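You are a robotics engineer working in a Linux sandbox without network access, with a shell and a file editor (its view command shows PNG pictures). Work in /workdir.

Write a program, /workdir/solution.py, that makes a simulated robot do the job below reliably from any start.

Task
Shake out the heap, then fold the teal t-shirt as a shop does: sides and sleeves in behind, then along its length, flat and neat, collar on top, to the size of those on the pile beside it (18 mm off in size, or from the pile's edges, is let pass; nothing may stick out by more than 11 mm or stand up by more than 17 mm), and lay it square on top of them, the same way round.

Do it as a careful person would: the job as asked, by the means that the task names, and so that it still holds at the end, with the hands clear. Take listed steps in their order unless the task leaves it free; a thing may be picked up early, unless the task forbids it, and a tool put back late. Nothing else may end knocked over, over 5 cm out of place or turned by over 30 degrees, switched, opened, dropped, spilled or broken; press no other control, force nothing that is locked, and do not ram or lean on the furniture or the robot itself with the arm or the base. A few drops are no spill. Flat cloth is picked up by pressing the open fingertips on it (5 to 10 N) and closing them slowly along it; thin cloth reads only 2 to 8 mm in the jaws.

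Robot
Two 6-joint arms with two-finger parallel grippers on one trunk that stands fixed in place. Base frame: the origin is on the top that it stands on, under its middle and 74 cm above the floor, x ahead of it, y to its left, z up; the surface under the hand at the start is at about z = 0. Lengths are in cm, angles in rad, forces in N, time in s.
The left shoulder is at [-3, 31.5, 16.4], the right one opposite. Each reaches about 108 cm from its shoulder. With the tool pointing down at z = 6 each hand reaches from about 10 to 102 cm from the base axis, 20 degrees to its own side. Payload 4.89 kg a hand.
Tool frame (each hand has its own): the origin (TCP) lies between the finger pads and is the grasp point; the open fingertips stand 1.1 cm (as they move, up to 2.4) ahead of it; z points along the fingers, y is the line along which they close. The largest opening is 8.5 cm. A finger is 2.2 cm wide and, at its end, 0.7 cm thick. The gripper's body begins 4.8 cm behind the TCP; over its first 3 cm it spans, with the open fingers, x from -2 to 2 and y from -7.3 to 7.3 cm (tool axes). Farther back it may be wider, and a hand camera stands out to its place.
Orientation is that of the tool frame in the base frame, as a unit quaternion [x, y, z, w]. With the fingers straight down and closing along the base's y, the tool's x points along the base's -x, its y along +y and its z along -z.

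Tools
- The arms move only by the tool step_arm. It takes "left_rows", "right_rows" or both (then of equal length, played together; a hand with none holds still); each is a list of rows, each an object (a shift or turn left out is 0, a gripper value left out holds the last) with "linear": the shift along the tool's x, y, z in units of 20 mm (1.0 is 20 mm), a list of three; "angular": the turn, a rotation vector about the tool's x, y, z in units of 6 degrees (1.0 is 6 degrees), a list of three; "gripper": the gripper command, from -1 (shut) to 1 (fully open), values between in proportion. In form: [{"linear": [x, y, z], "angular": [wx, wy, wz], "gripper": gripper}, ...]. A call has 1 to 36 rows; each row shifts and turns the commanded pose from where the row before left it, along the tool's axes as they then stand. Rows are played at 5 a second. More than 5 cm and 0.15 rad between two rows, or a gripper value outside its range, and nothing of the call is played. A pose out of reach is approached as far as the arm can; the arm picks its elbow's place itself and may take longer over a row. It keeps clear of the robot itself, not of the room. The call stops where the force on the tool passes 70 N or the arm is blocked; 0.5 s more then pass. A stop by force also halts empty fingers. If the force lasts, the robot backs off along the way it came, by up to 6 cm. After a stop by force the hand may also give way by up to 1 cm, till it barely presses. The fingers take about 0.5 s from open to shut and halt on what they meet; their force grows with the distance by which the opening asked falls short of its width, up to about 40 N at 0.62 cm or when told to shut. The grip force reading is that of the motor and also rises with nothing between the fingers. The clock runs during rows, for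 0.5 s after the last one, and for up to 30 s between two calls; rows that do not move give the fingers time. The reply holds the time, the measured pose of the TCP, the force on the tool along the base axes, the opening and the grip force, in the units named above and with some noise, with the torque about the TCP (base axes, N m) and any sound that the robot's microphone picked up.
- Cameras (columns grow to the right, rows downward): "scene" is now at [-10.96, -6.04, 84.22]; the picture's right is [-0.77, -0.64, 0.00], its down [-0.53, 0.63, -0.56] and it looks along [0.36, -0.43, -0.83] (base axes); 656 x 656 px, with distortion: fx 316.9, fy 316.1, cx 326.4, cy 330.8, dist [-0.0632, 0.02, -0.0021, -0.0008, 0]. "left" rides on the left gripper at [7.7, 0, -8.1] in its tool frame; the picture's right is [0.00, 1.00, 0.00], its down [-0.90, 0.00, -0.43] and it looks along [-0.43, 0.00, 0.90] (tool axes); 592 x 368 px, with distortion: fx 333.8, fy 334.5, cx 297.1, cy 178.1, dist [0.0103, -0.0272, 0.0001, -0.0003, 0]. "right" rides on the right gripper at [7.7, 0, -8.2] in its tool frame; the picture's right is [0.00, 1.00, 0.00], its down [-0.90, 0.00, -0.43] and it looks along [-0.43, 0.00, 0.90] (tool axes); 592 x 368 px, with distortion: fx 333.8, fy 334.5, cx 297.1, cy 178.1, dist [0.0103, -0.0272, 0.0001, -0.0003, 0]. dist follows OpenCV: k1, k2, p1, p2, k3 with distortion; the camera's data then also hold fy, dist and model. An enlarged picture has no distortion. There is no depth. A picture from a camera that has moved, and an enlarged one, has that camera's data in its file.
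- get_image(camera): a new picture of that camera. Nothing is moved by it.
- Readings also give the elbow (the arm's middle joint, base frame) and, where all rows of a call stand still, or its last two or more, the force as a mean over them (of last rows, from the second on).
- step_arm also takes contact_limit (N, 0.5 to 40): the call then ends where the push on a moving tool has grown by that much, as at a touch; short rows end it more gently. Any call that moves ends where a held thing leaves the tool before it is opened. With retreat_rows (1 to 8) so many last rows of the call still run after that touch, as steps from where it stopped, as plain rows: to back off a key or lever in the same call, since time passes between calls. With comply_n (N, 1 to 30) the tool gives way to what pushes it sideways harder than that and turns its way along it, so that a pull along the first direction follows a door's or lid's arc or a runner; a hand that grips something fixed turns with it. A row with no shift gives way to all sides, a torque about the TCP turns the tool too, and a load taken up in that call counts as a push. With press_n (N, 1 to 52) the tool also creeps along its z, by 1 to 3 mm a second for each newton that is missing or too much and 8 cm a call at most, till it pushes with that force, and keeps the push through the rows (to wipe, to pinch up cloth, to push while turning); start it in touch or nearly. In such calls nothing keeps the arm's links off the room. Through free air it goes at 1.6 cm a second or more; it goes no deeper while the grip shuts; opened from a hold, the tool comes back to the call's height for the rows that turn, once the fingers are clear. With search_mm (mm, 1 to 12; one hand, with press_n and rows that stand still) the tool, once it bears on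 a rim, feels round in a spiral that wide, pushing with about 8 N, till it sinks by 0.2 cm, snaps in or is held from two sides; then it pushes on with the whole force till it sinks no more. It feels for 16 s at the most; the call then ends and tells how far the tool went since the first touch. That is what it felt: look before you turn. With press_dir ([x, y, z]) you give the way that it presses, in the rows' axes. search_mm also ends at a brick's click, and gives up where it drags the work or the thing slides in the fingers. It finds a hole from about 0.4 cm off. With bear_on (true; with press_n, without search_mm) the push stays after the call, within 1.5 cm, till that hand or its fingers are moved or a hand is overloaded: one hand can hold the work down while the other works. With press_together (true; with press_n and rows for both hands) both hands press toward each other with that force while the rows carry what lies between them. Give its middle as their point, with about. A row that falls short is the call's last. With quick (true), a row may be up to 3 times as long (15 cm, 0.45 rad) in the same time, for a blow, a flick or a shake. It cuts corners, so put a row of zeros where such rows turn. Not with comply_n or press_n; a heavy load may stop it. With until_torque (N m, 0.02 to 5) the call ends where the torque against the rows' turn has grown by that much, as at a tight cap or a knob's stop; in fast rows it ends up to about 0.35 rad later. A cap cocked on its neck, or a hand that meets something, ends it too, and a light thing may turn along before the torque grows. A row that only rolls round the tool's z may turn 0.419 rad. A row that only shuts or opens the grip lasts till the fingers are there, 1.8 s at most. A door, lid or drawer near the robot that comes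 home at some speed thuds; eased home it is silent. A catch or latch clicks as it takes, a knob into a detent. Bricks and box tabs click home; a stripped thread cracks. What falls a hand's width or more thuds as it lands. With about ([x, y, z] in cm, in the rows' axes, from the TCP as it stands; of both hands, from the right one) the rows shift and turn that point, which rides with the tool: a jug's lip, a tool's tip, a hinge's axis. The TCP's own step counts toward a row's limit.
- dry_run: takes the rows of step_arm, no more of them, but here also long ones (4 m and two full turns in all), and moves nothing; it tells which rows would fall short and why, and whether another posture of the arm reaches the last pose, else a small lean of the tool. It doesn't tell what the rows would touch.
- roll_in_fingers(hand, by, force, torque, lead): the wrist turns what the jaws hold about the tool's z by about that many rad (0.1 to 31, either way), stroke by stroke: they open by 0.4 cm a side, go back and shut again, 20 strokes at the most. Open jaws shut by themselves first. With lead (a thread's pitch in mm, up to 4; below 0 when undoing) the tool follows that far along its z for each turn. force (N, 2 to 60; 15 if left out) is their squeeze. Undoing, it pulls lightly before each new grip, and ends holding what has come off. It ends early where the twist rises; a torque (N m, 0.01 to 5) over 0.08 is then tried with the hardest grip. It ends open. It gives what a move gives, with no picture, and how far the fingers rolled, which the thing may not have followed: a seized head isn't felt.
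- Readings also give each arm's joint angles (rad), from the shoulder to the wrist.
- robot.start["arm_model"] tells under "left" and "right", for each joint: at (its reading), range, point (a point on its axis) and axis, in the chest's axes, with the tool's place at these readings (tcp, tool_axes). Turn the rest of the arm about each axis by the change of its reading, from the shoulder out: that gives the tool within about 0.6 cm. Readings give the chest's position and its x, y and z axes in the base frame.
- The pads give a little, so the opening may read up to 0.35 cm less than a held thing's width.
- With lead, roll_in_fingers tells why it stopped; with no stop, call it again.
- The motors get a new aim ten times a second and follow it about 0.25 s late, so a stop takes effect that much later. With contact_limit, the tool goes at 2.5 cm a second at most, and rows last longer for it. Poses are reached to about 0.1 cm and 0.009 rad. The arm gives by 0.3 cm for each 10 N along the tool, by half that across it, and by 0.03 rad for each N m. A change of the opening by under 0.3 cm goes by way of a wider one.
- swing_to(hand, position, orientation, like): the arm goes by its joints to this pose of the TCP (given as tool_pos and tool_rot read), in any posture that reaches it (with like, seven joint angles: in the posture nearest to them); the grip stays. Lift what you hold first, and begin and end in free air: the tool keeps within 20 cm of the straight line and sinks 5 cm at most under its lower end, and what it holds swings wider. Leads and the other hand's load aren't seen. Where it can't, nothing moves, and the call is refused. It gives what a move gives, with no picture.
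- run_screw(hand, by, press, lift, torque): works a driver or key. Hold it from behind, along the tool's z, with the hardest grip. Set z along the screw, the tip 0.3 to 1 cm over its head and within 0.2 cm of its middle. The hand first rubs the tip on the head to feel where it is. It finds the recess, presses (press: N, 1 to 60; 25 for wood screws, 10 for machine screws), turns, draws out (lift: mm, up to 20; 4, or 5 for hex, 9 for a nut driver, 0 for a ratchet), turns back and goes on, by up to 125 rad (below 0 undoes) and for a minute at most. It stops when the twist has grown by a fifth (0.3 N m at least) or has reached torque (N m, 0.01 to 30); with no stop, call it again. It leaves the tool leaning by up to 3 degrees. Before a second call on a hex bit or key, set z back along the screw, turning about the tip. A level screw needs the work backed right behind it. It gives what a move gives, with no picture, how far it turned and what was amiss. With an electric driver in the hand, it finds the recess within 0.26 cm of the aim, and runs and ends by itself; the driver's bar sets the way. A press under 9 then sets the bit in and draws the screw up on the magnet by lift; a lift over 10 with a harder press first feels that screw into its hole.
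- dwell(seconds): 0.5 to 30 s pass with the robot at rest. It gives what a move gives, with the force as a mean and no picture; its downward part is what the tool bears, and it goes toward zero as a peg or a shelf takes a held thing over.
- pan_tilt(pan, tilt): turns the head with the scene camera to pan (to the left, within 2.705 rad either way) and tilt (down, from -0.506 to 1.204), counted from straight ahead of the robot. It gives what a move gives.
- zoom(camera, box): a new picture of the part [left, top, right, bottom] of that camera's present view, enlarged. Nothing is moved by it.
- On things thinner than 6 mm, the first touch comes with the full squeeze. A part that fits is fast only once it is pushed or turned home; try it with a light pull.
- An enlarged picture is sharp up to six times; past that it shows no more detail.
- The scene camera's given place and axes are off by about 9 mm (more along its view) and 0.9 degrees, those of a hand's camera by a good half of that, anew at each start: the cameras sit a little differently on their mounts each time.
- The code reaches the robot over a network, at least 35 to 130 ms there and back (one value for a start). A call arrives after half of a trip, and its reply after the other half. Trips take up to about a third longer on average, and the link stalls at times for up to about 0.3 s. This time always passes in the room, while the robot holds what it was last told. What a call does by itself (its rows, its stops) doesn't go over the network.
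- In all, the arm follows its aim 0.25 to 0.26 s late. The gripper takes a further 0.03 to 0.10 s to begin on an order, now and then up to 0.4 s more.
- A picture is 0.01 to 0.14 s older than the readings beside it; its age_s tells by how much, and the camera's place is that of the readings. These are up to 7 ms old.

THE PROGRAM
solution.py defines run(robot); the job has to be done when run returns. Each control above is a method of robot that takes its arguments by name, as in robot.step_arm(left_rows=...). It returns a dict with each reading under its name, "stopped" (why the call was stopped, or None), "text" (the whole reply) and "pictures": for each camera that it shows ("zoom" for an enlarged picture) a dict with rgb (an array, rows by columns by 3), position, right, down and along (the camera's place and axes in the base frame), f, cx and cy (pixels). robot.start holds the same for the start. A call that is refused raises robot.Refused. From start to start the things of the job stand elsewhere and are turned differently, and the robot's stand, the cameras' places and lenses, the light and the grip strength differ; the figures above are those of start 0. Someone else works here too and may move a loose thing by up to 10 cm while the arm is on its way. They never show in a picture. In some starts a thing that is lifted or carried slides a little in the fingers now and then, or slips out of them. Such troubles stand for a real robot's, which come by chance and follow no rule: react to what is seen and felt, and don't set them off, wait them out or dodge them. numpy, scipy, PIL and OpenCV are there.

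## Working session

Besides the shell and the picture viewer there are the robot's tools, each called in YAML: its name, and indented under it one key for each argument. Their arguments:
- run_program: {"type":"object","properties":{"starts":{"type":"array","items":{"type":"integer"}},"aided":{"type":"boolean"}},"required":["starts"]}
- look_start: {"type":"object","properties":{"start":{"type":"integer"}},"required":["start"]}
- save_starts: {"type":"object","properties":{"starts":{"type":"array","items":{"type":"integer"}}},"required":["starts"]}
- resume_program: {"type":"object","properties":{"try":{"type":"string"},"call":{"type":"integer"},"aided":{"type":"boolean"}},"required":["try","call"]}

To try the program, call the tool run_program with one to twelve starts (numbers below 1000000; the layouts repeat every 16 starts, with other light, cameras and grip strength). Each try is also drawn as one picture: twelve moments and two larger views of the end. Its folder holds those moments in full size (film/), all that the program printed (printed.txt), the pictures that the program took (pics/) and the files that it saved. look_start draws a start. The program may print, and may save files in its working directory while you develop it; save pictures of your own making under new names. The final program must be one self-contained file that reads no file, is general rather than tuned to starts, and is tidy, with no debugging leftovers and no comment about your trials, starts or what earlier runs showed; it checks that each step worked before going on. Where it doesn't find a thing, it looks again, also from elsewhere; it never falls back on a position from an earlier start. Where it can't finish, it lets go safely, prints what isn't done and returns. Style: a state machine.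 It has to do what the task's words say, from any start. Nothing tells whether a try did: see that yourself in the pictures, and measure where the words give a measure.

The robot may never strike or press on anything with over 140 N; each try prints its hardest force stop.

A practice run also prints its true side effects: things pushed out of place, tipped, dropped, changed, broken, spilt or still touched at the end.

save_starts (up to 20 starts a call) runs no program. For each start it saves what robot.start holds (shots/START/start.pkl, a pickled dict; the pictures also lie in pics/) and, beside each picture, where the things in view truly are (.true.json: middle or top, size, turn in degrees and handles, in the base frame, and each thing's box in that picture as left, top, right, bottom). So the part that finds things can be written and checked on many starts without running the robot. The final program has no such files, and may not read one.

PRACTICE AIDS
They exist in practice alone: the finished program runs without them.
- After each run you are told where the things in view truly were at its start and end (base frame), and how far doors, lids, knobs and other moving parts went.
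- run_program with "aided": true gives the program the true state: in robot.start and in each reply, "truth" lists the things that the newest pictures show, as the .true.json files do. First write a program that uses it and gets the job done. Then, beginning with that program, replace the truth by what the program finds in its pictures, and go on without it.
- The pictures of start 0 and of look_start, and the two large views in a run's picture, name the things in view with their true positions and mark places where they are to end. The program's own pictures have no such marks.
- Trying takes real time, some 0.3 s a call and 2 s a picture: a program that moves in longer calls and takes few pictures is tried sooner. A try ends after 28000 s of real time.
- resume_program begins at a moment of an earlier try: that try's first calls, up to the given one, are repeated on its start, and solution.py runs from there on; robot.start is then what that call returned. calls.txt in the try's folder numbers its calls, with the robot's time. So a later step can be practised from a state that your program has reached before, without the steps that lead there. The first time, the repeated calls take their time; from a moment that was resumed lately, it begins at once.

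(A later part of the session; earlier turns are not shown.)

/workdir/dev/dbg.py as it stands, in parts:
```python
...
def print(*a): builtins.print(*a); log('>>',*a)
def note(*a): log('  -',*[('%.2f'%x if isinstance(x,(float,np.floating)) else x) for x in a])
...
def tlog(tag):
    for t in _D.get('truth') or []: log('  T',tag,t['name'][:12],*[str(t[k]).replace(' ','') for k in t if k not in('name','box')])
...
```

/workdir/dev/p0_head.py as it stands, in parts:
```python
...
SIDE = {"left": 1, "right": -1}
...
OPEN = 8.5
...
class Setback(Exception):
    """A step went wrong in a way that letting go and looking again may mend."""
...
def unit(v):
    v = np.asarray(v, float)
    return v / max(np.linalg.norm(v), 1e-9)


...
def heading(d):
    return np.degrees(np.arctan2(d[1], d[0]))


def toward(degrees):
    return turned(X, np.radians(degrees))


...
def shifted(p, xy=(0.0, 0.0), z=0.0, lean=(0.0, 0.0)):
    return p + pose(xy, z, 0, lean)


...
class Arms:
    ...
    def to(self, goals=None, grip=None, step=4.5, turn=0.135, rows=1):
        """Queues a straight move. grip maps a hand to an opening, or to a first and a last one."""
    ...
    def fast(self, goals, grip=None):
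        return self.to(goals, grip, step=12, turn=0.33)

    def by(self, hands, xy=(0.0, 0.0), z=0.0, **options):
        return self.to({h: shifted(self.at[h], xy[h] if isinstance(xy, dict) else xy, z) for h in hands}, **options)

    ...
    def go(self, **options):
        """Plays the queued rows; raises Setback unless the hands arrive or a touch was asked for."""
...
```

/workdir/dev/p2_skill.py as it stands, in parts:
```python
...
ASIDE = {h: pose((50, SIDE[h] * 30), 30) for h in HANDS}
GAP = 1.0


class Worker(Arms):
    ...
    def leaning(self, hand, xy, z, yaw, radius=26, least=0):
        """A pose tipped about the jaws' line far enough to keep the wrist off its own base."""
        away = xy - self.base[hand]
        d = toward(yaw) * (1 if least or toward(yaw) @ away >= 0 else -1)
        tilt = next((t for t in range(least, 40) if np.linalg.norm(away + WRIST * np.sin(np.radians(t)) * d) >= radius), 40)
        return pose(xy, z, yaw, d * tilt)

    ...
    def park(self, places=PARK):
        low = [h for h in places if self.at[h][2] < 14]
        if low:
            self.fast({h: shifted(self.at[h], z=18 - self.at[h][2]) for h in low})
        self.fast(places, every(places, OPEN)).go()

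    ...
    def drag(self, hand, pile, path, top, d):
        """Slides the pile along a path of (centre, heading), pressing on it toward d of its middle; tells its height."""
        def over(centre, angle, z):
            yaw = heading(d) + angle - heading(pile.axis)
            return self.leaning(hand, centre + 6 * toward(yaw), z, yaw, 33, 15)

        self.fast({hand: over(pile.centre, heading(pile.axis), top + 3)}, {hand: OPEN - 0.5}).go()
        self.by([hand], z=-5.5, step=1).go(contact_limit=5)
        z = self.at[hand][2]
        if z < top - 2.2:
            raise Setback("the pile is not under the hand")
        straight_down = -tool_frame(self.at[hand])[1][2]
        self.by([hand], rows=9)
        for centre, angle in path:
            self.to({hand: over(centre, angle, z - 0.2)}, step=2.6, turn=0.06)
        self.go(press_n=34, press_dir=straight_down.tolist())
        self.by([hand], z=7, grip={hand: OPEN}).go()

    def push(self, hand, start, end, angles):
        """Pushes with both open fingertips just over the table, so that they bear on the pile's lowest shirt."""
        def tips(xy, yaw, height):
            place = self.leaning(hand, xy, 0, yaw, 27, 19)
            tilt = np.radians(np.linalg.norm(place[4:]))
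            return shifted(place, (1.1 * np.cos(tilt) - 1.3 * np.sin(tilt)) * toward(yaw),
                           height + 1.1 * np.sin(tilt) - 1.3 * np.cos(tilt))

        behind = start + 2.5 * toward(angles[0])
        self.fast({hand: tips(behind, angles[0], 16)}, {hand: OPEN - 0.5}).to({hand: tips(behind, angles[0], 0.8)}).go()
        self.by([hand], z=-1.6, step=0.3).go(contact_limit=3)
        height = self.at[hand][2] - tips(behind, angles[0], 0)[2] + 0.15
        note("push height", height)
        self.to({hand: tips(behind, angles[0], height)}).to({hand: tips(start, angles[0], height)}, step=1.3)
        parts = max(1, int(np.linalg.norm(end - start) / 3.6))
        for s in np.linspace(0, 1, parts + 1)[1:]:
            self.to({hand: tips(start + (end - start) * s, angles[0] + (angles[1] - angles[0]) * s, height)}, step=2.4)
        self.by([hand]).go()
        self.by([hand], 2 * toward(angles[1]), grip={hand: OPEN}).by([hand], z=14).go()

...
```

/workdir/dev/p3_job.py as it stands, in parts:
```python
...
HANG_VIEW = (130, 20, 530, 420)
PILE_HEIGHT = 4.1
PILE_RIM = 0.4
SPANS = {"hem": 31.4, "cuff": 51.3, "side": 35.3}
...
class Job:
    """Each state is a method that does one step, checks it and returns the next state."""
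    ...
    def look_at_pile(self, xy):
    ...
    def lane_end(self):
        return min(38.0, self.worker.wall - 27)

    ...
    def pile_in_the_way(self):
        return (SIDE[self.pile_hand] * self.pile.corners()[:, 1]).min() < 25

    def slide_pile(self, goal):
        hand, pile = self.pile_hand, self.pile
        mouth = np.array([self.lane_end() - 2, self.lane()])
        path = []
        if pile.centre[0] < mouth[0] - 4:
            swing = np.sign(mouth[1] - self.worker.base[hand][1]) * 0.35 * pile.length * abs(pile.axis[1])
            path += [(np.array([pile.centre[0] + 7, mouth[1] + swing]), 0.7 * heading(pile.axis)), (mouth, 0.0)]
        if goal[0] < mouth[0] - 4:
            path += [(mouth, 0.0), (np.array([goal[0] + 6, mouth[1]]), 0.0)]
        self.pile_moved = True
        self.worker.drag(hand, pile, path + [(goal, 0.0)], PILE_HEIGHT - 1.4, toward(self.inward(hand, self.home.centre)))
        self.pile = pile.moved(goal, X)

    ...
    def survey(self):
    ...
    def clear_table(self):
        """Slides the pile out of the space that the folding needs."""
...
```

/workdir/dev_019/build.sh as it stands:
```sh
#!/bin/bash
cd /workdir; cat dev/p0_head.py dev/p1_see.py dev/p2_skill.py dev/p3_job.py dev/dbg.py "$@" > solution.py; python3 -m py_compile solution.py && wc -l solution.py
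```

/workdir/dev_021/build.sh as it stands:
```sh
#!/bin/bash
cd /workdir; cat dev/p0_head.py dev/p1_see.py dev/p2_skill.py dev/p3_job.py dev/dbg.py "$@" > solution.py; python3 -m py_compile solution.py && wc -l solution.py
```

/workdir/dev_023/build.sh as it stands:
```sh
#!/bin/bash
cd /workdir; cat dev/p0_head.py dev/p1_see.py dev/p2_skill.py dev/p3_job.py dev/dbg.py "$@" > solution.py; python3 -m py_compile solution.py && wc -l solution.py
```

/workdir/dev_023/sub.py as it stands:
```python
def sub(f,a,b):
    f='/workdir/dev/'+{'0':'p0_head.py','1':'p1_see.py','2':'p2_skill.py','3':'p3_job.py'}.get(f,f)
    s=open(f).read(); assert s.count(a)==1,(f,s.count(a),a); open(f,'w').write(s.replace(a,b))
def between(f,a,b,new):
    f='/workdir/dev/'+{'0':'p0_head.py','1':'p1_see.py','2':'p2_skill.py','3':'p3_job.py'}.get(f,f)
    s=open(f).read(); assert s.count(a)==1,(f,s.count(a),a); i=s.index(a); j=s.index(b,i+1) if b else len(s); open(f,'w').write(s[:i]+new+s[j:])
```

```bash
cd /workdir && for d in runs/024_start*; do echo == $d; grep -v '^   pic' $d/log.txt | cut -c1-200 | grep -i 'drag\|!\|>> *pile\|  T' | head -14; done
```

```text
== runs/024_start106
>>   table ends at x 62.8 and y -52.0
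>>   pile: 21.3 x 24.2 at (-1.1, -22.1) heading 4, bulge 0.4
#12 drag<slide_pile t 10.8 r13 | 3.3 -17.9 5.6 F 0.6 -0.7 -0.8 o8.03 g0
#13 drag<slide_pile t 12.4 r14 | 3.2 -17.9 4.0 F 0.2 0.2 0.0 o8.03 g0
    ! stopped in row 3 (right hand): the force on the tool changed by as much as was asked; the commanded pose now lies on the row's line, as far along as the tool got
#14 drag<slide_pile t 15.0 r17 | 2.8 -18.3 3.1 F 9.7 7.8 27.1 o8.32 g16
#15 drag<slide_pile t 16.7 r19 | 8.3 -18.4 2.7 F -24.1 1.0 56.6 o8.56 g28
#16 drag<slide_pile t 18.4 r21 | 15.2 -18.6 2.6 F -25.7 -0.1 61.0 o8.56 g24
#17 drag<slide_pile t 19.6 r22 | 22.3 -18.8 2.5 F -23.6 0.6 54.6 o8.56 g24
#18 drag<slide_pile t 22.7 r25 | 43.9 -35.5 2.5 F -4.1 12.9 24.0 o8.31 g15
#19 drag<slide_pile t 23.7 r26 | 43.9 -35.8 8.5 F -0.1 0.0 -0.3 o8.51 g0
>>   pile: 21.2 x 24.2 at (38.4, -39.2) heading -2, bulge 0.4
  T end teal t-shirt [26.3,2.7,3.5] [[32.6,9.6,1.0],[18.0,12.5,0.4],[20.5,-6.0,0.6],[34.1,-6.5,0.7]] 12.8
  T end folded orang [38.4,-38.5,3.1] [21.5,24.4,2.1] -92.0 0 [2.1,4.1]
== runs/024_start122
>>   table ends at x 61.9 and y -49.8
>>   pile: 21.5 x 24.5 at (-3.0, -22.6) heading 4, bulge 0.4
#10 drag<slide_pile t 9.2 r10 | 1.4 -17.9 5.6 F 0.3 -0.1 0.2 o8.01 g0
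#11 drag<slide_pile t 10.7 r12 | 1.2 -18.1 4.1 F -0.7 0.2 0.8 o8.01 g0
    ! stopped in row 3 (right hand): the force on the tool changed by as much as was asked; the commanded pose now lies on the row's line, as far along as the tool got
#12 drag<slide_pile t 13.1 r14 | 0.6 -18.7 3.3 F 9.9 7.7 27.8 o8.53 g16
#13 drag<slide_pile t 14.5 r16 | 5.7 -19.0 3.2 F 0.1 -0.6 12.4 o8.25 g4
    ! stops so far: 1, the hardest at 76 N
    ! stopped in row 3 (right hand): the force on the tool passed its limit at 76 N (the readings are from after the stop); the commanded pose is now the measured one
#14 drag<slide_pile t 15.4 r17 | 5.5 -18.9 9.9 F 0.2 0.3 -0.4 o8.51 g0
    ! stops so far: 1, the hardest at 76 N
    ! stops so far: 1, the hardest at 76 N
    ! stops so far: 1, the hardest at 76 N
>>   pile: 21.5 x 24.5 at (1.5, -22.6) heading 3, bulge 0.4
== runs/024_start138
>>   table ends at x 63.0 and y -50.2
>>   pile: 21.6 x 24.7 at (-2.2, -21.8) heading 4, bulge 0.3
#10 drag<slide_pile t 9.4 r11 | 2.0 -17.3 5.9 F 0.1 0.1 -0.4 o7.99 g0
#11 drag<slide_pile t 11.1 r12 | 2.0 -17.3 4.0 F 0.5 -0.2 -0.1 o7.99 g0
    ! stopped in row 3 (right hand): the force on the tool changed by as much as was asked; the commanded pose now lies on the row's line, as far along as the tool got
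#12 drag<slide_pile t 14.0 r15 | 1.4 -17.8 3.2 F 9.6 8.8 30.3 o8.52 g18
#13 drag<slide_pile t 15.2 r16 | 6.9 -18.3 2.8 F -27.8 0.2 63.0 o8.56 g14
#14 drag<slide_pile t 16.7 r18 | 14.4 -18.5 2.9 F 1.6 -0.6 11.6 o8.2 g5
    ! stops so far: 1, the hardest at 71 N
    ! stopped in row 3 (right hand): the force on the tool passed its limit at 71 N (the readings are from after the stop); the commanded pose is now the measured one
#15 drag<slide_pile t 18.2 r20 | 14.3 -18.6 9.7 F 0.7 -0.4 0.8 o8.51 g0
    ! stops so far: 1, the hardest at 71 N
    ! stops so far: 1, the hardest at 71 N
    ! stops so far: 1, the hardest at 71 N
== runs/024_start58
>>   table ends at x 62.5 and y -51.8
>>   pile: 21.3 x 24.2 at (-1.7, -22.5) heading 4, bulge 0.4
#12 drag<slide_pile t 9.1 r14 | 2.2 -17.7 5.5 F 0.6 0.2 0.1 o8.02 g0
#13 drag<slide_pile t 10.8 r15 | 2.2 -17.8 3.9 F -0.3 -0.4 1.9 o8.02 g0
    ! stopped in row 3 (right hand): the force on the tool changed by as much as was asked; the commanded pose now lies on the row's line, as far along as the tool got
#14 drag<slide_pile t 13.2 r17 | 1.9 -18.1 3.2 F 10.0 7.7 27.2 o8.41 g15
#15 drag<slide_pile t 14.8 r19 | 5.9 -18.7 2.8 F -21.8 -2.3 55.1 o8.54 g23
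#16 drag<slide_pile t 16.0 r21 | 12.4 -18.8 2.6 F -25.4 3.0 60.8 o8.54 g23
#17 drag<slide_pile t 16.8 r21 | 12.6 -18.7 3.0 F 5.1 0.6 36.9 o7.8 g13
    ! stops so far: 1, the hardest at 72 N
    ! stopped in row 2 (right hand): the force on the tool passed its limit at 72 N (the readings are from after the stop); the commanded pose is now the measured one
#18 drag<slide_pile t 17.8 r22 | 12.4 -19.1 9.6 F 0.0 0.0 0.2 o8.53 g0
    ! stops so far: 1, the hardest at 72 N
    ! stops so far: 1, the hardest at 72 N
== runs/024_start74
>>   table ends at x 62.5 and y -50.8
>>   pile: 22.1 x 24.9 at (-1.7, -22.9) heading 4, bulge 0.4
#12 drag<slide_pile t 9.4 r12 | 2.9 -18.4 5.6 F -1.0 -0.3 0.6 o7.99 g0
#13 drag<slide_pile t 11.1 r13 | 2.7 -18.5 4.1 F -0.6 -0.4 -0.2 o7.99 g0
    ! stopped in row 3 (right hand): the force on the tool changed by as much as was asked; the commanded pose now lies on the row's line, as far along as the tool got
#14 drag<slide_pile t 14.4 r17 | 8.1 -18.5 3.1 F 3.6 0.0 14.2 o8.25 g10
    ! stops so far: 1, the hardest at 77 N
    ! stopped in row 14 (right hand): the force on the tool passed its limit at 77 N (the readings are from after the stop); the commanded pose is now the measured one
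#15 drag<slide_pile t 15.4 r18 | 8.1 -18.5 9.8 F 0.3 -0.4 0.3 o8.52 g0
    ! stops so far: 1, the hardest at 77 N
    ! stops so far: 1, the hardest at 77 N
    ! stops so far: 1, the hardest at 77 N
    ! stops so far: 1, the hardest at 77 N
>>   pile: 22.0 x 24.8 at (4.2, -22.2) heading 5, bulge 0.4
== runs/024_start75
>>   table ends at x 63.0 and y -51.5
>>   pile: 22.2 x 25.3 at (0.9, -20.2) heading 13, bulge 0.3
#10 drag<slide_pile t 9.8 r11 | 5.1 -15.9 5.5 F -0.3 -0.7 -0.1 o8.01 g0
#11 drag<slide_pile t 11.4 r13 | 5.1 -15.9 3.8 F 0.8 -0.3 0.5 o8.01 g0
    ! stopped in row 3 (right hand): the force on the tool changed by as much as was asked; the commanded pose now lies on the row's line, as far along as the tool got
#12 drag<slide_pile t 18.4 r32 | 45.1 -35.2 2.4 F -4.6 9.5 27.7 o8.37 g15
#13 drag<slide_pile t 19.4 r34 | 45.0 -35.5 8.5 F 0.6 -0.4 -0.1 o8.53 g0
>>   pile: 22.2 x 25.2 at (39.9, -38.2) heading 0, bulge 0.4
  T end teal t-shirt [26.6,-0.4,3.4] [[30.3,8.0,0.7],[18.3,9.9,0.4],[20.1,-8.7,0.2],[35.6,-8.8,0.7]] 12.2
  T end folded orang [40.3,-38.6,3.1] [21.5,24.4,2.1] -90.0 0 [2.1,4.1]
  T end folded grey  [41.0,-39.5,1.0] [21.5,24.4,2.1] -93.0 0 [-0.2,2.2]
== runs/024_start90
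>>   table ends at x 62.4 and y -51.5
>>   pile: 21.4 x 24.3 at (-1.5, -22.1) heading 4, bulge 0.4
#12 drag<slide_pile t 9.8 r14 | 2.6 -17.8 5.7 F 0.7 -0.4 0.0 o7.99 g0
#13 drag<slide_pile t 11.4 r15 | 2.7 -17.7 4.0 F 0.7 -0.2 0.2 o7.99 g0
    ! stopped in row 3 (right hand): the force on the tool changed by as much as was asked; the commanded pose now lies on the row's line, as far along as the tool got
#14 drag<slide_pile t 14.4 r18 | 2.3 -18.2 3.1 F 9.9 7.2 28.4 o8.43 g17
#15 drag<slide_pile t 15.8 r20 | 7.9 -18.5 2.7 F -25.5 0.9 63.4 o8.54 g20
#16 drag<slide_pile t 16.9 r21 | 14.8 -18.7 2.6 F -27.1 -0.8 62.1 o8.54 g20
#17 drag<slide_pile t 18.1 r22 | 22.0 -18.9 2.5 F -22.9 -1.0 58.4 o8.54 g20
#18 drag<slide_pile t 21.3 r25 | 43.6 -35.2 2.4 F -3.8 9.3 25.4 o8.41 g14
#19 drag<slide_pile t 22.3 r27 | 43.4 -35.5 8.6 F 0.8 0.0 -0.8 o8.53 g0
>>   pile: 21.2 x 24.2 at (38.7, -38.6) heading -1, bulge 0.3
  T end teal t-shirt [26.3,2.7,3.5] [[32.6,9.6,1.0],[18.0,12.5,0.4],[20.5,-6.0,0.6],[34.1,-6.5,0.7]] 12.8
  T end folded orang [38.7,-38.2,3.1] [21.5,24.4,2.1] -92.0 0 [2.1,4.1]
== runs/024_start91
>>   table ends at x 62.4 and y -51.8
>>   pile: 21.8 x 24.8 at (1.2, -20.8) heading 14, bulge 0.3
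#10 drag<slide_pile t 8.6 r11 | 5.6 -16.5 5.5 F 0.2 0.1 0.8 o8.02 g0
#11 drag<slide_pile t 10.3 r13 | 5.6 -16.4 3.8 F 0.1 -0.8 -0.2 o8.02 g0
    ! stopped in row 3 (right hand): the force on the tool changed by as much as was asked; the commanded pose now lies on the row's line, as far along as the tool got
#12 drag<slide_pile t 17.4 r30 | 44.4 -35.9 2.3 F -4.3 10.4 27.4 o8.55 g16
#13 drag<slide_pile t 18.5 r32 | 44.3 -36.4 8.4 F -0.1 -0.4 0.0 o8.51 g0
>>   pile: 21.7 x 24.8 at (39.2, -38.8) heading -0, bulge 0.3
  T end teal t-shirt [26.2,-0.3,3.5] [[31.2,7.4,1.2],[18.3,9.9,0.4],[19.9,-8.6,0.5],[34.1,-9.5,0.6]] 12.6
  T end folded orang [39.3,-38.6,3.1] [21.5,24.4,2.1] -92.0 0 [2.1,4.1]
  T end folded grey  [40.2,-39.6,1.0] [21.5,24.4,2.1] -94.0 0 [-0.2,2.2]
```

```bash
cd /workdir && python3 - <<'E'
import sys; sys.path.insert(0,'dev')
from sub import *
between('2','        straight_down = -tool_frame','    def push(','''        self.by([hand], rows=9)
        for centre, angle in path:
            start, end = self.at[hand], over(centre, angle, z)
            parts = 1 + int(np.linalg.norm((end - start)[:2]) / 13)
            for s in np.linspace(0, 1, parts + 1)[1:]:
                now, goal = self.at[hand], start + (end - start) * s
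                goal[2] = now[2] - 0.05
                tilt = np.radians(now[4:] + goal[4:]) / 2
                along_tool = np.cos(np.linalg.norm(tilt)) - PILE_FRICTION * max(0, tilt @ unit((end - start)[:2]))
                self.to({hand: goal}, step=2.6, turn=0.06).go(press_n=round(35 * along_tool))
                note("drag", round(35 * along_tool), self.at[hand])
        with suppress(Setback):
            self.by([hand], z=4, grip={hand: OPEN}).go()
        self.by([hand], z=z + 7 - self.at[hand][2]).go()

''')
sub('2','GAP = 1.0\n','GAP = 1.0\nPILE_FRICTION = 0.42\n')
sub('2','pressing on it toward d of its middle; tells its height."""','pressing on it toward d of its middle."""')
E
cat dev/sub.py; sed -n '/def drag/,/def push/p' dev/p2_skill.py
cat > dev/e14.py <<'E'

def run(robot):
    j=Job(robot); w=j.worker
    try:
        j.survey()
        if j.pile_in_the_way(): j.clear_table()
        else:
            j.slide_pile(np.array([j.lane_end(), SIDE[j.pile_hand]*30])); j.look_at_pile(j.pile.centre)
        tlog('end'); w.park()
    except Setback as e: print('setback',e)
E
dev/build.sh dev/e14.py
```

```text
def sub(f,a,b):
    f='/workdir/dev/'+{'0':'p0_head.py','1':'p1_see.py','2':'p2_skill.py','3':'p3_job.py'}.get(f,f)
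    s=open(f).read(); assert s.count(a)==1,(f,s.count(a),a); open(f,'w').write(s.replace(a,b))
def between(f,a,b,new):
    f='/workdir/dev/'+{'0':'p0_head.py','1':'p1_see.py','2':'p2_skill.py','3':'p3_job.py'}.get(f,f)
    s=open(f).read(); assert s.count(a)==1,(f,s.count(a),a); i=s.index(a); j=s.index(b,i+1) if b else len(s); open(f,'w').write(s[:i]+new+s[j:])
    def drag(self, hand, pile, path, top, d):
        """Slides the pile along a path of (centre, heading), pressing on it toward d of its middle."""
        def over(centre, angle, z):
            yaw = heading(d) + angle - heading(pile.axis)
            return self.leaning(hand, centre + 6 * toward(yaw), z, yaw, 33, 15)

        self.fast({hand: over(pile.centre, heading(pile.axis), top + 3)}, {hand: OPEN - 0.5}).go()
        self.by([hand], z=-5.5, step=1).go(contact_limit=5)
        z = self.at[hand][2]
        if z < top - 2.2:
            raise Setback("the pile is not under the hand")
        self.by([hand], rows=9)
        for centre, angle in path:
            start, end = self.at[hand], over(centre, angle, z)
            parts = 1 + int(np.linalg.norm((end - start)[:2]) / 13)
            for s in np.linspace(0, 1, parts + 1)[1:]:
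                now, goal = self.at[hand], start + (end - start) * s
                goal[2] = now[2] - 0.05
                tilt = np.radians(now[4:] + goal[4:]) / 2
                along_tool = np.cos(np.linalg.norm(tilt)) - PILE_FRICTION * max(0, tilt @ unit((end - start)[:2]))
                self.to({hand: goal}, step=2.6, turn=0.06).go(press_n=round(35 * along_tool))
                note("drag", round(35 * along_tool), self.at[hand])
        with suppress(Setback):
            self.by([hand], z=4, grip={hand: OPEN}).go()
        self.by([hand], z=z + 7 - self.at[hand][2]).go()

    def push(self, hand, start, end, angles):
1567 solution.py
```

run_program:
  starts: [58,74,122,138,75,91,48,53]
  aided: true

```text
start 58: the program ran to its end; ended at 25 s after 24 calls; force stops 0; side effects: tee pile was pushed out of place; picture: runs/026_start58/film.png
truly, at the start (base frame, cm): teal t-shirt middle [26.3, 2.7, 3.5]
truly, at the end (base frame, cm): teal t-shirt middle [26.3, 2.7, 3.5]
  table ends at x 62.5 and y -51.8
  pile: 21.3 x 24.2 at (-1.6, -22.4) heading 4, bulge 0.4
  pile: 20.9 x 23.8 at (39.8, -38.1) heading -1, bulge 0.3

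start 74: the program ran to its end; ended at 27 s after 24 calls; force stops 0; side effects: tee pile was pushed out of place; picture: runs/026_start74/film.png
truly, at the start (base frame, cm): teal t-shirt middle [26.3, 2.7, 3.5]
truly, at the end (base frame, cm): teal t-shirt middle [26.3, 2.7, 3.5]; folded orange t-shirt middle [40.2, -35.5, 3.1], turned -92.0 degrees
  table ends at x 62.5 and y -50.8
  pile: 22.0 x 24.9 at (-1.8, -22.9) heading 4, bulge 0.4
  pile: 21.7 x 24.7 at (39.3, -36.4) heading -1, bulge 0.3

start 122: the program ran to its end; ended at 27 s after 22 calls; force stops 0; side effects: tee pile was pushed out of place; picture: runs/026_start122/film.png
truly, at the start (base frame, cm): teal t-shirt middle [26.3, 2.7, 3.5]
truly, at the end (base frame, cm): teal t-shirt middle [26.3, 2.7, 3.5]; folded orange t-shirt middle [40.8, -34.8, 3.1], turned -92.0 degrees
  table ends at x 61.9 and y -49.8
  pile: 21.6 x 24.6 at (-3.0, -22.6) heading 4, bulge 0.4
  pile: 21.0 x 23.9 at (39.3, -34.7) heading -2, bulge 0.3

start 138: the program ran to its end; ended at 25 s after 22 calls; force stops 0; side effects: tee pile was pushed out of place; picture: runs/026_start138/film.png
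truly, at the start (base frame, cm): teal t-shirt middle [26.3, 2.7, 3.5]
truly, at the end (base frame, cm): teal t-shirt middle [26.3, 2.7, 3.5]; folded orange t-shirt middle [41.3, -36.7, 3.1], turned -91.0 degrees
  table ends at x 63.0 and y -50.5
  pile: 21.6 x 24.7 at (-2.2, -21.8) heading 4, bulge 0.4
  pile: 21.3 x 24.2 at (40.7, -36.5) heading -0, bulge 0.3

start 75: the program ran to its end; ended at 27 s after 22 calls; force stops 0; side effects: tee pile was pushed out of place; picture: runs/026_start75/film.png
truly, at the start (base frame, cm): teal t-shirt middle [26.0, -0.3, 3.5]
truly, at the end (base frame, cm): teal t-shirt middle [26.5, -0.3, 3.4]; folded orange t-shirt middle [41.2, -37.8, 3.1], turned -92.0 degrees
  table ends at x 63.1 and y -51.5
  pile: 22.3 x 25.4 at (0.9, -20.3) heading 13, bulge 0.3
  pile: 22.3 x 25.3 at (41.0, -37.3) heading -1, bulge 0.4

start 91: the program ran to its end; ended at 26 s after 22 calls; force stops 1, the hardest at 70 N; side effects: tee pile was pushed out of place; picture: runs/026_start91/film.png
truly, at the start (base frame, cm): teal t-shirt middle [26.0, -0.3, 3.5]
truly, at the end (base frame, cm): teal t-shirt middle [26.7, -0.2, 3.4]
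  table ends at x 62.4 and y -51.8
  pile: 21.8 x 24.8 at (1.2, -20.7) heading 14, bulge 0.3
  pile: 21.8 x 24.7 at (40.2, -37.7) heading -1, bulge 0.2

start 48: the program ran to its end; ended at 27 s after 23 calls; force stops 0; side effects: tee pile was pushed out of place; picture: runs/026_start48/film.png
truly, at the start (base frame, cm): teal t-shirt middle [39.0, -39.5, 3.5]; folded orange t-shirt middle [20.7, -65.1, 3.1], turned -93.0 degrees; folded grey t-shirt middle [21.6, -66.2, 1.0], turned -95.0 degrees
truly, at the end (base frame, cm): teal t-shirt middle [38.7, -13.2, 3.5]; folded orange t-shirt middle [37.1, -29.5, 3.1], turned -91.0 degrees
  table ends at x 73.2 and y -92.8
  pile: 21.1 x 23.8 at (21.5, -65.5) heading -2, bulge 0.2
  pile: 20.9 x 23.8 at (37.9, -29.8) heading 1, bulge 0.4

start 53: the program ran to its end; ended at 26 s after 23 calls; force stops 0; side effects: tee pile was pushed out of place; picture: runs/026_start53/film.png
truly, at the start (base frame, cm): teal t-shirt middle [32.1, -26.9, 3.5]
truly, at the end (base frame, cm): teal t-shirt middle [31.2, -13.5, 3.5]; folded orange t-shirt middle [37.5, -29.5, 3.1], turned -91.0 degrees; folded grey t-shirt middle [38.5, -30.4, 1.0], turned -93.0 degrees
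  table ends at x 68.4 and y -82.5
  pile: 22.0 x 24.6 at (19.9, -60.8) heading 6, bulge 0.3
  pile: 21.7 x 24.7 at (37.9, -30.3) heading 0, bulge 0.3
```

```bash
cd /workdir && for s in 91 74 53; do echo == $s; grep -v '^   pic' runs/026_start$s/log.txt | cut -c1-170 | grep -i 'drag\|! stopped\|  T' | grep -v '^  - ' | head -18; done
```

```text
== 91
>>   table ends at x 62.4 and y -51.8
#10 drag<slide_pile t 8.4 r11 | 5.7 -16.5 5.6 F 0.0 0.6 0.3 o7.99 g0
#11 drag<slide_pile t 10.2 r13 | 5.5 -16.5 3.8 F 0.5 0.5 0.3 o7.99 g0
    ! stopped in row 3 (right hand): the force on the tool changed by as much as was asked; the commanded pose now lies on the row's line, as far along as the tool got
#12 drag<slide_pile t 13.1 r16 | 6.1 -16.8 3.4 F 4.5 -1.0 13.2 o7.32 g4
    ! stopped in row 12 (right hand): the force on the tool passed its limit at 70 N (the readings are from after the stop); the commanded pose is now the measured one
#13 drag<slide_pile t 15.2 r19 | 15.6 -17.4 2.6 F -22.4 1.3 52.8 o8.56 g17
#14 drag<slide_pile t 16.8 r28 | 27.6 -17.2 2.4 F -22.1 -1.1 52.7 o8.56 g16
#15 drag<slide_pile t 18.5 r40 | 38.4 -17.6 2.3 F -22.2 0.9 47.9 o8.56 g16
#16 drag<slide_pile t 19.9 r46 | 42.4 -26.0 2.3 F -4.3 13.1 32.4 o8.56 g16
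#17 drag<slide_pile t 21.3 r47 | 45.6 -35.0 2.3 F -4.3 11.0 31.9 o8.56 g16
#18 drag<slide_pile t 22.6 r49 | 45.5 -35.5 5.3 F -1.0 -0.8 -0.1 o8.52 g0
#19 drag<slide_pile t 23.6 r50 | 45.6 -35.6 10.8 F 0.1 -1.2 -0.5 o8.52 g0
  T end teal t-shirt [26.7,-0.2,3.4] [[30.2,8.2,0.7],[18.2,9.9,0.4],[20.0,-8.7,0.6],[36.3,-8.3,0.9]] 12.1
  T end folded orang [40.3,-37.6,3.1] [21.5,24.4,2.1] -92.0 0 [2.1,4.1]
  T end folded grey  [36.6,-37.5,1.0] [21.5,24.4,2.1] -92.0 0 [-0.2,2.2]
== 74
>>   table ends at x 62.5 and y -50.8
#12 drag<slide_pile t 9.9 r14 | 2.9 -18.3 5.6 F -1.1 -0.3 0.2 o7.99 g0
#13 drag<slide_pile t 11.5 r15 | 2.7 -18.4 4.1 F -0.6 -0.4 -0.2 o7.99 g0
    ! stopped in row 3 (right hand): the force on the tool changed by as much as was asked; the commanded pose now lies on the row's line, as far along as the tool got
#14 drag<slide_pile t 15.3 r19 | 7.6 -17.4 2.7 F -21.4 -6.9 51.7 o8.61 g25
#15 drag<slide_pile t 16.7 r22 | 17.5 -17.1 2.6 F -29.1 -3.7 60.7 o8.61 g26
#16 drag<slide_pile t 18.3 r27 | 28.0 -16.9 2.4 F -20.0 0.6 48.1 o8.61 g25
#17 drag<slide_pile t 19.7 r28 | 37.9 -16.7 2.3 F -19.0 -1.5 47.0 o8.61 g25
#18 drag<slide_pile t 21.1 r30 | 41.9 -24.6 2.4 F -3.5 11.1 31.1 o8.47 g20
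#19 drag<slide_pile t 22.5 r32 | 45.1 -33.1 2.4 F -4.9 10.0 28.9 o8.38 g18
#20 drag<slide_pile t 23.8 r34 | 45.0 -33.7 5.5 F 0.2 -0.2 -0.3 o8.53 g0
#21 drag<slide_pile t 24.8 r34 | 44.9 -33.6 10.8 F 0.4 0.5 0.1 o8.53 g0
  T end teal t-shirt [26.3,2.7,3.5] [[32.6,9.6,1.0],[18.0,12.5,0.4],[20.5,-6.0,0.6],[34.1,-6.5,0.7]] 12.8
  T end folded orang [40.2,-35.5,3.1] [21.5,24.4,2.1] -92.0 0 [2.1,4.1]
  T end folded grey  [41.2,-36.5,1.0] [21.5,24.4,2.1] -94.0 0 [-0.2,2.2]
== 53
>>   table ends at x 68.4 and y -82.5
#12 drag<slide_pile t 10.6 r14 | 25.8 -60.6 5.7 F 0.1 -0.4 0.5 o8.0 g0
#13 drag<slide_pile t 12.5 r15 | 25.9 -60.8 3.4 F 0.5 -0.5 0.4 o8.0 g0
    ! stopped in row 4 (right hand): the force on the tool changed by as much as was asked; the commanded pose now lies on the row's line, as far along as the tool got
#14 drag<slide_pile t 15.7 r18 | 32.0 -64.2 2.3 F -13.5 6.1 46.3 o8.65 g15
#15 drag<slide_pile t 17.1 r20 | 41.6 -64.1 2.3 F -26.0 1.4 56.2 o8.71 g21
#16 drag<slide_pile t 18.6 r22 | 43.2 -53.3 2.3 F -1.6 -12.2 35.1 o8.55 g14
#17 drag<slide_pile t 20.2 r30 | 43.4 -41.9 2.3 F -0.8 -17.1 34.4 o8.55 g14
#18 drag<slide_pile t 21.8 r42 | 44.1 -30.9 2.3 F -0.4 -17.1 35.2 o8.55 g14
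#19 drag<slide_pile t 22.6 r48 | 43.7 -30.1 5.0 F -0.1 -0.2 -0.2 o8.53 g0
#20 drag<slide_pile t 23.6 r53 | 43.5 -30.2 10.2 F -0.4 0.1 -0.5 o8.53 g0
  T end teal t-shirt [31.2,-13.5,3.5] [[39.0,-9.9,4.0],[19.0,-10.9,1.2],[20.9,-17.1,1.1],[42.9,-17.3,0.8]] 12.4
  T end folded orang [37.5,-29.5,3.1] [21.5,24.4,2.1] -91.0 0 [2.1,4.1]
  T end folded grey  [38.5,-30.4,1.0] [21.5,24.4,2.1] -93.0 0 [-0.2,2.2]
```

```bash
cd /workdir && python3 - <<'E'
import sys; sys.path.insert(0,'dev')
from sub import *
between('2','    def drag(self','        behind = start + 2.5','''    def on_tips(self, hand, xy, height, yaw, radius, least):
        """A leaning pose in which the lowest edges of the open fingertips are at this place."""
        place = self.leaning(hand, xy, 0, yaw, radius, least)
        tilt = np.radians(np.linalg.norm(place[4:]))
        return shifted(place, (1.1 * np.cos(tilt) - 1.3 * np.sin(tilt)) * toward(yaw),
                       height + 1.1 * np.sin(tilt) - 1.3 * np.cos(tilt))

    def drag(self, hand, pile, path, d):
        """Slides the pile along a path of (centre, heading), pressing on it toward d of its middle."""
        def over(centre, angle, height):
            yaw = heading(d) + angle - heading(pile.axis)
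            return self.on_tips(hand, centre + 5.5 * toward(yaw), height, yaw, 33, 15)

        def height():
            return self.at[hand][2] - over(pile.centre, heading(pile.axis), 0)[2]

        self.fast({hand: over(pile.centre, heading(pile.axis), PILE_HEIGHT + 2.3)}, {hand: OPEN - 0.5}).go()
        self.by([hand], z=-5.5, step=1).go(contact_limit=5)
        if height() < PILE_HEIGHT - 2.5:
            raise Setback("the pile is not under the hand")
        self.by([hand], rows=9).go(press_n=36)
        pressed = height() - 0.1
        note("pressed", pressed)
        for centre, angle in path:
            self.to({hand: over(centre, angle, pressed)}, step=2.6, turn=0.06).go()
        with suppress(Setback):
            self.by([hand], z=4, grip={hand: OPEN}).go()
        self.by([hand], z=PILE_HEIGHT + 6 - height()).go()

    def push(self, hand, start, end, angles):
        """Pushes with both open fingertips just over the table, so that they bear on the pile's lowest shirt."""
        def tips(xy, yaw, height):
            return self.on_tips(hand, xy, height, yaw, 27, 19)

''')
sub('2','PILE_FRICTION = 0.42\n','PILE_HEIGHT = 4.1\n')
sub('3','PILE_HEIGHT = 4.1\n','')
sub('3','path + [(goal, 0.0)], PILE_HEIGHT - 1.4, toward','path + [(goal, 0.0)], toward')
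E
dev/build.sh dev/e14.py; sed -n '/def push/,/def tuck/p' dev/p2_skill.py | head -12
```

```text
1566 solution.py
    def push(self, hand, start, end, angles):
        """Pushes with both open fingertips just over the table, so that they bear on the pile's lowest shirt."""
        def tips(xy, yaw, height):
            return self.on_tips(hand, xy, height, yaw, 27, 19)

        behind = start + 2.5 * toward(angles[0])
        self.fast({hand: tips(behind, angles[0], 16)}, {hand: OPEN - 0.5}).to({hand: tips(behind, angles[0], 0.8)}).go()
        self.by([hand], z=-1.6, step=0.3).go(contact_limit=3)
        height = self.at[hand][2] - tips(behind, angles[0], 0)[2] + 0.15
        note("push height", height)
        self.to({hand: tips(behind, angles[0], height)}).to({hand: tips(start, angles[0], height)}, step=1.3)
        parts = max(1, int(np.linalg.norm(end - start) / 3.6))
```

run_program:
  starts: [58,74,122,138,75,91,48,53]
  aided: true

```text
start 58: the program ran to its end; ended at 18 s after 16 calls; force stops 0; side effects: tee pile was pushed out of place; tee pile is still touched; picture: runs/027_start58/film.png
truly, at the start (base frame, cm): teal t-shirt middle [26.3, 2.7, 3.5]
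truly, at the end (base frame, cm): teal t-shirt middle [26.3, 2.7, 3.5]; folded orange t-shirt middle [28.4, -20.2, 2.9], turned -92.0 degrees
  table ends at x 62.5 and y -51.5
  pile: 21.3 x 24.2 at (-1.7, -22.3) heading 4, bulge 0.3
setback stopped in row 11 (right hand): the held thing left the tool; the commanded pose is now the measured one

start 74: the program ran to its end; ended at 18 s after 16 calls; force stops 0; side effects: tee pile was pushed out of place; tee pile is still touched; picture: runs/027_start74/film.png
truly, at the start (base frame, cm): teal t-shirt middle [26.3, 2.7, 3.5]
truly, at the end (base frame, cm): teal t-shirt middle [26.3, 2.7, 3.5]; folded orange t-shirt middle [27.7, -18.9, 2.9], turned -91.0 degrees
  table ends at x 62.5 and y -50.8
  pile: 22.1 x 24.9 at (-1.7, -22.9) heading 4, bulge 0.4
setback stopped in row 11 (right hand): the held thing left the tool; the commanded pose is now the measured one

start 122: the program ran to its end; ended at 17 s after 14 calls; force stops 0; side effects: tee pile was pushed out of place; tee pile is still touched; picture: runs/027_start122/film.png
truly, at the start (base frame, cm): teal t-shirt middle [26.3, 2.7, 3.5]
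truly, at the end (base frame, cm): teal t-shirt middle [26.3, 2.7, 3.5]; folded orange t-shirt middle [25.5, -19.3, 2.9], turned -91.0 degrees
  table ends at x 61.9 and y -50.0
  pile: 21.5 x 24.5 at (-2.9, -22.6) heading 4, bulge 0.4
setback stopped in row 10 (right hand): the held thing left the tool; the commanded pose is now the measured one

start 138: the program ran to its end; ended at 17 s after 14 calls; force stops 0; side effects: tee pile was pushed out of place; tee pile is still touched; picture: runs/027_start138/film.png
truly, at the start (base frame, cm): teal t-shirt middle [26.3, 2.7, 3.5]
truly, at the end (base frame, cm): teal t-shirt middle [26.3, 2.7, 3.5]; folded orange t-shirt middle [27.0, -20.2, 3.0], turned -92.0 degrees
  table ends at x 63.0 and y -50.5
  pile: 21.6 x 24.7 at (-2.2, -21.8) heading 4, bulge 0.4
setback stopped in row 10 (right hand): the held thing left the tool; the commanded pose is now the measured one

start 75: the program ran to its end; ended at 17 s after 14 calls; force stops 0; side effects: tee pile was pushed out of place; tee pile is still touched; picture: runs/027_start75/film.png
truly, at the start (base frame, cm): teal t-shirt middle [26.0, -0.3, 3.5]
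truly, at the end (base frame, cm): teal t-shirt middle [26.9, 0.0, 3.5]; folded orange t-shirt middle [34.1, -20.6, 2.9], turned -92.0 degrees; folded grey t-shirt middle [35.0, -21.6, 1.0], turned -94.0 degrees
  table ends at x 62.9 and y -51.2
  pile: 22.3 x 25.4 at (0.9, -20.3) heading 13, bulge 0.3
setback stopped in row 11 (right hand): the held thing left the tool; the commanded pose is now the measured one

start 91: the program ran to its end; ended at 21 s after 15 calls; force stops 0; side effects: tee pile was pushed out of place; tee pile is still touched; picture: runs/027_start91/film.png
truly, at the start (base frame, cm): teal t-shirt middle [26.0, -0.3, 3.5]
truly, at the end (base frame, cm): teal t-shirt middle [27.3, 0.0, 3.5]; folded orange t-shirt middle [40.4, -37.6, 2.9], turned -92.0 degrees; folded grey t-shirt middle [41.3, -38.6, 1.0], turned -95.0 degrees
  table ends at x 62.4 and y -51.8
  pile: 21.7 x 24.8 at (1.2, -20.7) heading 14, bulge 0.3
setback stopped in row 8 (right hand): the held thing left the tool; the commanded pose is now the measured one

start 48: the program ran to its end; ended at 25 s after 22 calls; force stops 0; side effects: tee pile was pushed out of place; picture: runs/027_start48/film.png
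truly, at the start (base frame, cm): teal t-shirt middle [39.0, -39.5, 3.5]; folded orange t-shirt middle [20.7, -65.1, 3.1], turned -93.0 degrees; folded grey t-shirt middle [21.6, -66.2, 1.0], turned -95.0 degrees
truly, at the end (base frame, cm): teal t-shirt middle [39.0, -13.4, 3.5]; folded orange t-shirt middle [37.7, -29.8, 3.1], turned -90.0 degrees
  table ends at x 73.0 and y -92.8
  pile: 21.1 x 23.9 at (21.4, -65.5) heading -1, bulge 0.3
  pile: 20.9 x 23.9 at (38.4, -30.0) heading 1, bulge 0.4

start 53: the program ran to its end; ended at 25 s after 22 calls; force stops 0; side effects: tee pile was pushed out of place; picture: runs/027_start53/film.png
truly, at the start (base frame, cm): teal t-shirt middle [32.1, -26.9, 3.5]
truly, at the end (base frame, cm): teal t-shirt middle [31.0, -14.2, 3.5]; folded orange t-shirt middle [37.6, -30.0, 3.1], turned -88.0 degrees; folded grey t-shirt middle [38.6, -30.7, 1.0], turned -91.0 degrees
  table ends at x 68.4 and y -82.2
  pile: 22.3 x 24.6 at (19.9, -60.6) heading 4, bulge 1.0
  pile: 21.7 x 24.7 at (38.0, -30.8) heading 3, bulge 0.3
```

```bash
cd /workdir && for s in 91 74 122 53 48; do echo == $s; grep -v '^   pic' runs/027_start$s/log.txt | cut -c1-150 | grep -i 'drag\|pressed\|  T' | tail -n +3 | head -18; done
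```

```text
== 91
#11 drag<slide_pile t 10.4 r13 | 5.6 -16.5 3.8 F 0.1 -0.8 -0.2 o8.02 g0
#12 drag<slide_pile t 13.4 r16 | 5.2 -16.8 2.9 F 10.9 9.5 36.2 o8.66 g24
  - pressed 2.47
#13 drag<slide_pile t 15.2 r19 | 12.4 -14.6 2.5 F -11.3 -4.3 29.3 o8.5 g13
#14 drag<slide_pile t 18.1 r34 | 38.7 -17.7 2.6 F -8.9 1.0 23.1 o8.26 g10
#15 drag<slide_pile t 20.8 r39 | 45.5 -35.0 2.7 F -2.5 -0.2 16.6 o8.58 g0
== 74
#13 drag<slide_pile t 11.3 r15 | 2.6 -18.7 3.9 F -0.6 0.2 1.2 o8.03 g0
#14 drag<slide_pile t 13.7 r18 | 2.0 -19.2 3.2 F 11.8 9.0 32.9 o8.48 g20
  - pressed 2.71
#15 drag<slide_pile t 15.6 r20 | 9.0 -16.2 2.8 F -13.4 -7.9 37.3 o8.36 g15
#16 drag<slide_pile t 18.3 r29 | 31.0 -16.7 2.9 F 0.7 -0.1 3.2 o8.53 g0
== 122
#11 drag<slide_pile t 10.8 r13 | 1.1 -18.3 4.2 F -0.5 0.2 0.3 o8.01 g0
#12 drag<slide_pile t 13.1 r16 | 0.4 -19.0 3.2 F 11.9 12.0 31.4 o8.65 g21
  - pressed 2.75
#13 drag<slide_pile t 14.7 r18 | 7.8 -16.5 2.8 F -19.1 -6.7 37.3 o8.49 g15
#14 drag<slide_pile t 17.1 r24 | 27.2 -16.8 2.9 F 1.5 2.1 2.7 o8.53 g0
== 53
#13 drag<slide_pile t 10.8 r14 | 26.0 -60.5 3.4 F -0.4 0.0 0.2 o7.99 g0
#14 drag<slide_pile t 13.7 r17 | 25.8 -60.7 2.4 F 10.1 3.1 36.0 o8.7 g23
  - pressed 2.13
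#15 drag<slide_pile t 15.6 r19 | 32.8 -63.8 2.3 F -16.7 4.9 40.2 o8.65 g16
#16 drag<slide_pile t 17.5 r21 | 42.3 -64.3 2.3 F -11.5 1.3 36.9 o8.57 g14
#17 drag<slide_pile t 20.9 r35 | 44.3 -30.7 2.4 F -0.4 -10.7 25.6 o8.57 g14
#18 drag<slide_pile t 21.7 r41 | 44.1 -30.5 5.6 F -0.1 0.1 0.3 o8.52 g0
#19 drag<slide_pile t 22.5 r43 | 44.2 -30.6 9.2 F 0.6 -0.1 -0.3 o8.52 g0
  T end teal t-shirt [31.0,-14.2,3.5] [[33.5,-6.0,0.3],[18.8,-11.6,1.2],[20.8,-17.9,1.1],[42.8,-17.9,0.9]] 12.4
  T end folded orang [37.6,-30.0,3.1] [21.5,24.4,2.1] -88.0 0 [2.1,4.1]
  T end folded grey  [38.6,-30.7,1.0] [21.5,24.4,2.1] -91.0 0 [-0.2,2.2]
== 48
#13 drag<slide_pile t 11.2 r13 | 27.5 -65.5 3.3 F 0.3 -0.1 -0.2 o8.01 g0
#14 drag<slide_pile t 13.6 r15 | 27.3 -65.8 2.4 F 5.4 2.7 35.4 o8.53 g20
  - pressed 2.21
#15 drag<slide_pile t 14.7 r16 | 34.5 -65.7 2.4 F -13.5 -1.0 38.9 o8.58 g20
#16 drag<slide_pile t 15.9 r18 | 41.8 -65.5 2.4 F -17.2 -1.0 39.1 o8.5 g18
#17 drag<slide_pile t 19.3 r38 | 44.6 -29.9 2.6 F -2.4 -8.9 22.1 o8.24 g12
#18 drag<slide_pile t 20.8 r47 | 44.2 -29.5 5.8 F 0.6 -0.7 -0.8 o8.52 g0
#19 drag<slide_pile t 21.6 r50 | 44.3 -29.5 9.1 F -0.7 -0.2 -0.4 o8.52 g0
  T end teal t-shirt [39.0,-13.4,3.5] [[42.9,-5.8,0.3],[27.5,-9.0,1.2],[30.7,-17.8,1.4],[49.9,-19.2,0.8]] 12.2
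  T end folded orang [37.7,-29.8,3.1] [21.5,24.4,2.1] -90.0 0 [2.1,4.1]
  T end folded grey  [38.6,-30.7,1.0] [21.5,24.4,2.1] -93.0 0 [-0.2,2.2]
```

```bash
cd /workdir && python3 - <<'E'
import sys; sys.path.insert(0,'dev')
from sub import *
sub('2','''step=2.6, turn=0.06).go()
        with''','''step=2.6, turn=0.06)
        self.go()
        with''')
sub('2','PILE_HEIGHT + 2.3)}, {hand: OPEN - 0.5})','PILE_HEIGHT + 2.3)}, {hand: OPEN})')
E
dev/build.sh dev/e14.py
```

```text
1567 solution.py
```

run_program:
  starts: [58,74,122,138,75,91,48,53]
  aided: true

```text
start 58: the program ran to its end; ended at 24 s after 20 calls; force stops 0; side effects: tee pile was pushed out of place; picture: runs/028_start58/film.png
truly, at the start (base frame, cm): teal t-shirt middle [26.3, 2.7, 3.5]
truly, at the end (base frame, cm): teal t-shirt middle [26.3, 2.7, 3.5]; folded orange t-shirt middle [40.8, -37.2, 3.1], turned -91.0 degrees
  table ends at x 62.6 and y -51.5
  pile: 21.3 x 24.2 at (-1.6, -22.3) heading 4, bulge 0.4
  pile: 21.0 x 23.8 at (40.2, -37.8) heading -1, bulge 0.3

start 74: the program ran to its end; ended at 24 s after 20 calls; force stops 0; side effects: tee pile was pushed out of place; picture: runs/028_start74/film.png
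truly, at the start (base frame, cm): teal t-shirt middle [26.3, 2.7, 3.5]
truly, at the end (base frame, cm): teal t-shirt middle [26.3, 2.7, 3.5]; folded orange t-shirt middle [40.5, -34.9, 3.1], turned -91.0 degrees
  table ends at x 62.5 and y -50.5
  pile: 22.1 x 24.9 at (-1.7, -22.9) heading 4, bulge 0.4
  pile: 21.7 x 24.6 at (39.5, -35.8) heading -0, bulge 0.4

start 122: the program ran to its end; ended at 24 s after 18 calls; force stops 0; side effects: tee pile was pushed out of place; picture: runs/028_start122/film.png
truly, at the start (base frame, cm): teal t-shirt middle [26.3, 2.7, 3.5]
truly, at the end (base frame, cm): teal t-shirt middle [26.3, 2.7, 3.5]; folded orange t-shirt middle [41.1, -34.7, 3.1], turned -91.0 degrees
  table ends at x 61.9 and y -49.8
  pile: 21.6 x 24.6 at (-2.9, -22.6) heading 4, bulge 0.4
  pile: 21.0 x 23.9 at (39.7, -34.7) heading -1, bulge 0.3

start 138: the program ran to its end; ended at 22 s after 18 calls; force stops 0; side effects: tee pile was pushed out of place; picture: runs/028_start138/film.png
truly, at the start (base frame, cm): teal t-shirt middle [26.3, 2.7, 3.5]
truly, at the end (base frame, cm): teal t-shirt middle [26.3, 2.7, 3.5]; folded orange t-shirt middle [41.6, -36.3, 3.1], turned -91.0 degrees
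  table ends at x 63.0 and y -50.2
  pile: 21.6 x 24.7 at (-2.2, -21.8) heading 4, bulge 0.4
  pile: 21.3 x 24.2 at (40.9, -36.2) heading 0, bulge 0.3

start 75: the program ran to its end; ended at 22 s after 18 calls; force stops 0; side effects: tee pile was pushed out of place; picture: runs/028_start75/film.png
truly, at the start (base frame, cm): teal t-shirt middle [26.0, -0.3, 3.5]
truly, at the end (base frame, cm): teal t-shirt middle [26.9, -0.3, 3.3]
  table ends at x 62.9 and y -51.5
  pile: 22.3 x 25.4 at (0.9, -20.3) heading 13, bulge 0.3
  pile: 22.3 x 25.2 at (41.1, -37.2) heading -0, bulge 0.3

start 91: the program ran to its end; ended at 25 s after 18 calls; force stops 0; side effects: tee pile was pushed out of place; picture: runs/028_start91/film.png
truly, at the start (base frame, cm): teal t-shirt middle [26.0, -0.3, 3.5]
truly, at the end (base frame, cm): teal t-shirt middle [26.8, -0.3, 3.4]
  table ends at x 62.4 and y -51.8
  pile: 21.7 x 24.8 at (1.2, -20.7) heading 14, bulge 0.3
  pile: 21.7 x 24.6 at (40.4, -38.1) heading -0, bulge 0.3

start 48: the program ran to its end; ended at 23 s after 20 calls; force stops 0; side effects: tee pile was pushed out of place; picture: runs/028_start48/film.png
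truly, at the start (base frame, cm): teal t-shirt middle [39.0, -39.5, 3.5]; folded orange t-shirt middle [20.7, -65.1, 3.1], turned -93.0 degrees; folded grey t-shirt middle [21.6, -66.2, 1.0], turned -95.0 degrees
truly, at the end (base frame, cm): teal t-shirt middle [38.9, -14.1, 3.5]; folded orange t-shirt middle [37.3, -30.1, 3.1], turned -92.0 degrees
  table ends at x 73.1 and y -92.8
  pile: 21.1 x 24.0 at (21.5, -65.5) heading -1, bulge 0.3
  pile: 20.9 x 24.0 at (37.8, -30.4) heading -1, bulge 0.3

start 53: the program ran to its end; ended at 14 s after 15 calls; force stops 1, the hardest at 70 N; side effects: tee pile is still touched; picture: runs/028_start53/film.png
truly, at the start (base frame, cm): teal t-shirt middle [32.1, -26.9, 3.5]
truly, at the end (base frame, cm): teal t-shirt middle [32.1, -26.9, 3.5]; folded orange t-shirt middle [20.2, -60.4, 2.8], turned -84.0 degrees
  table ends at x 68.4 and y -82.5
  pile: 22.0 x 24.6 at (19.8, -60.8) heading 6, bulge 0.3
setback stopped in row 3 (right hand): the force on the tool passed its limit at 70 N (the readings are from after the stop); the commanded pose is now the measured one
```

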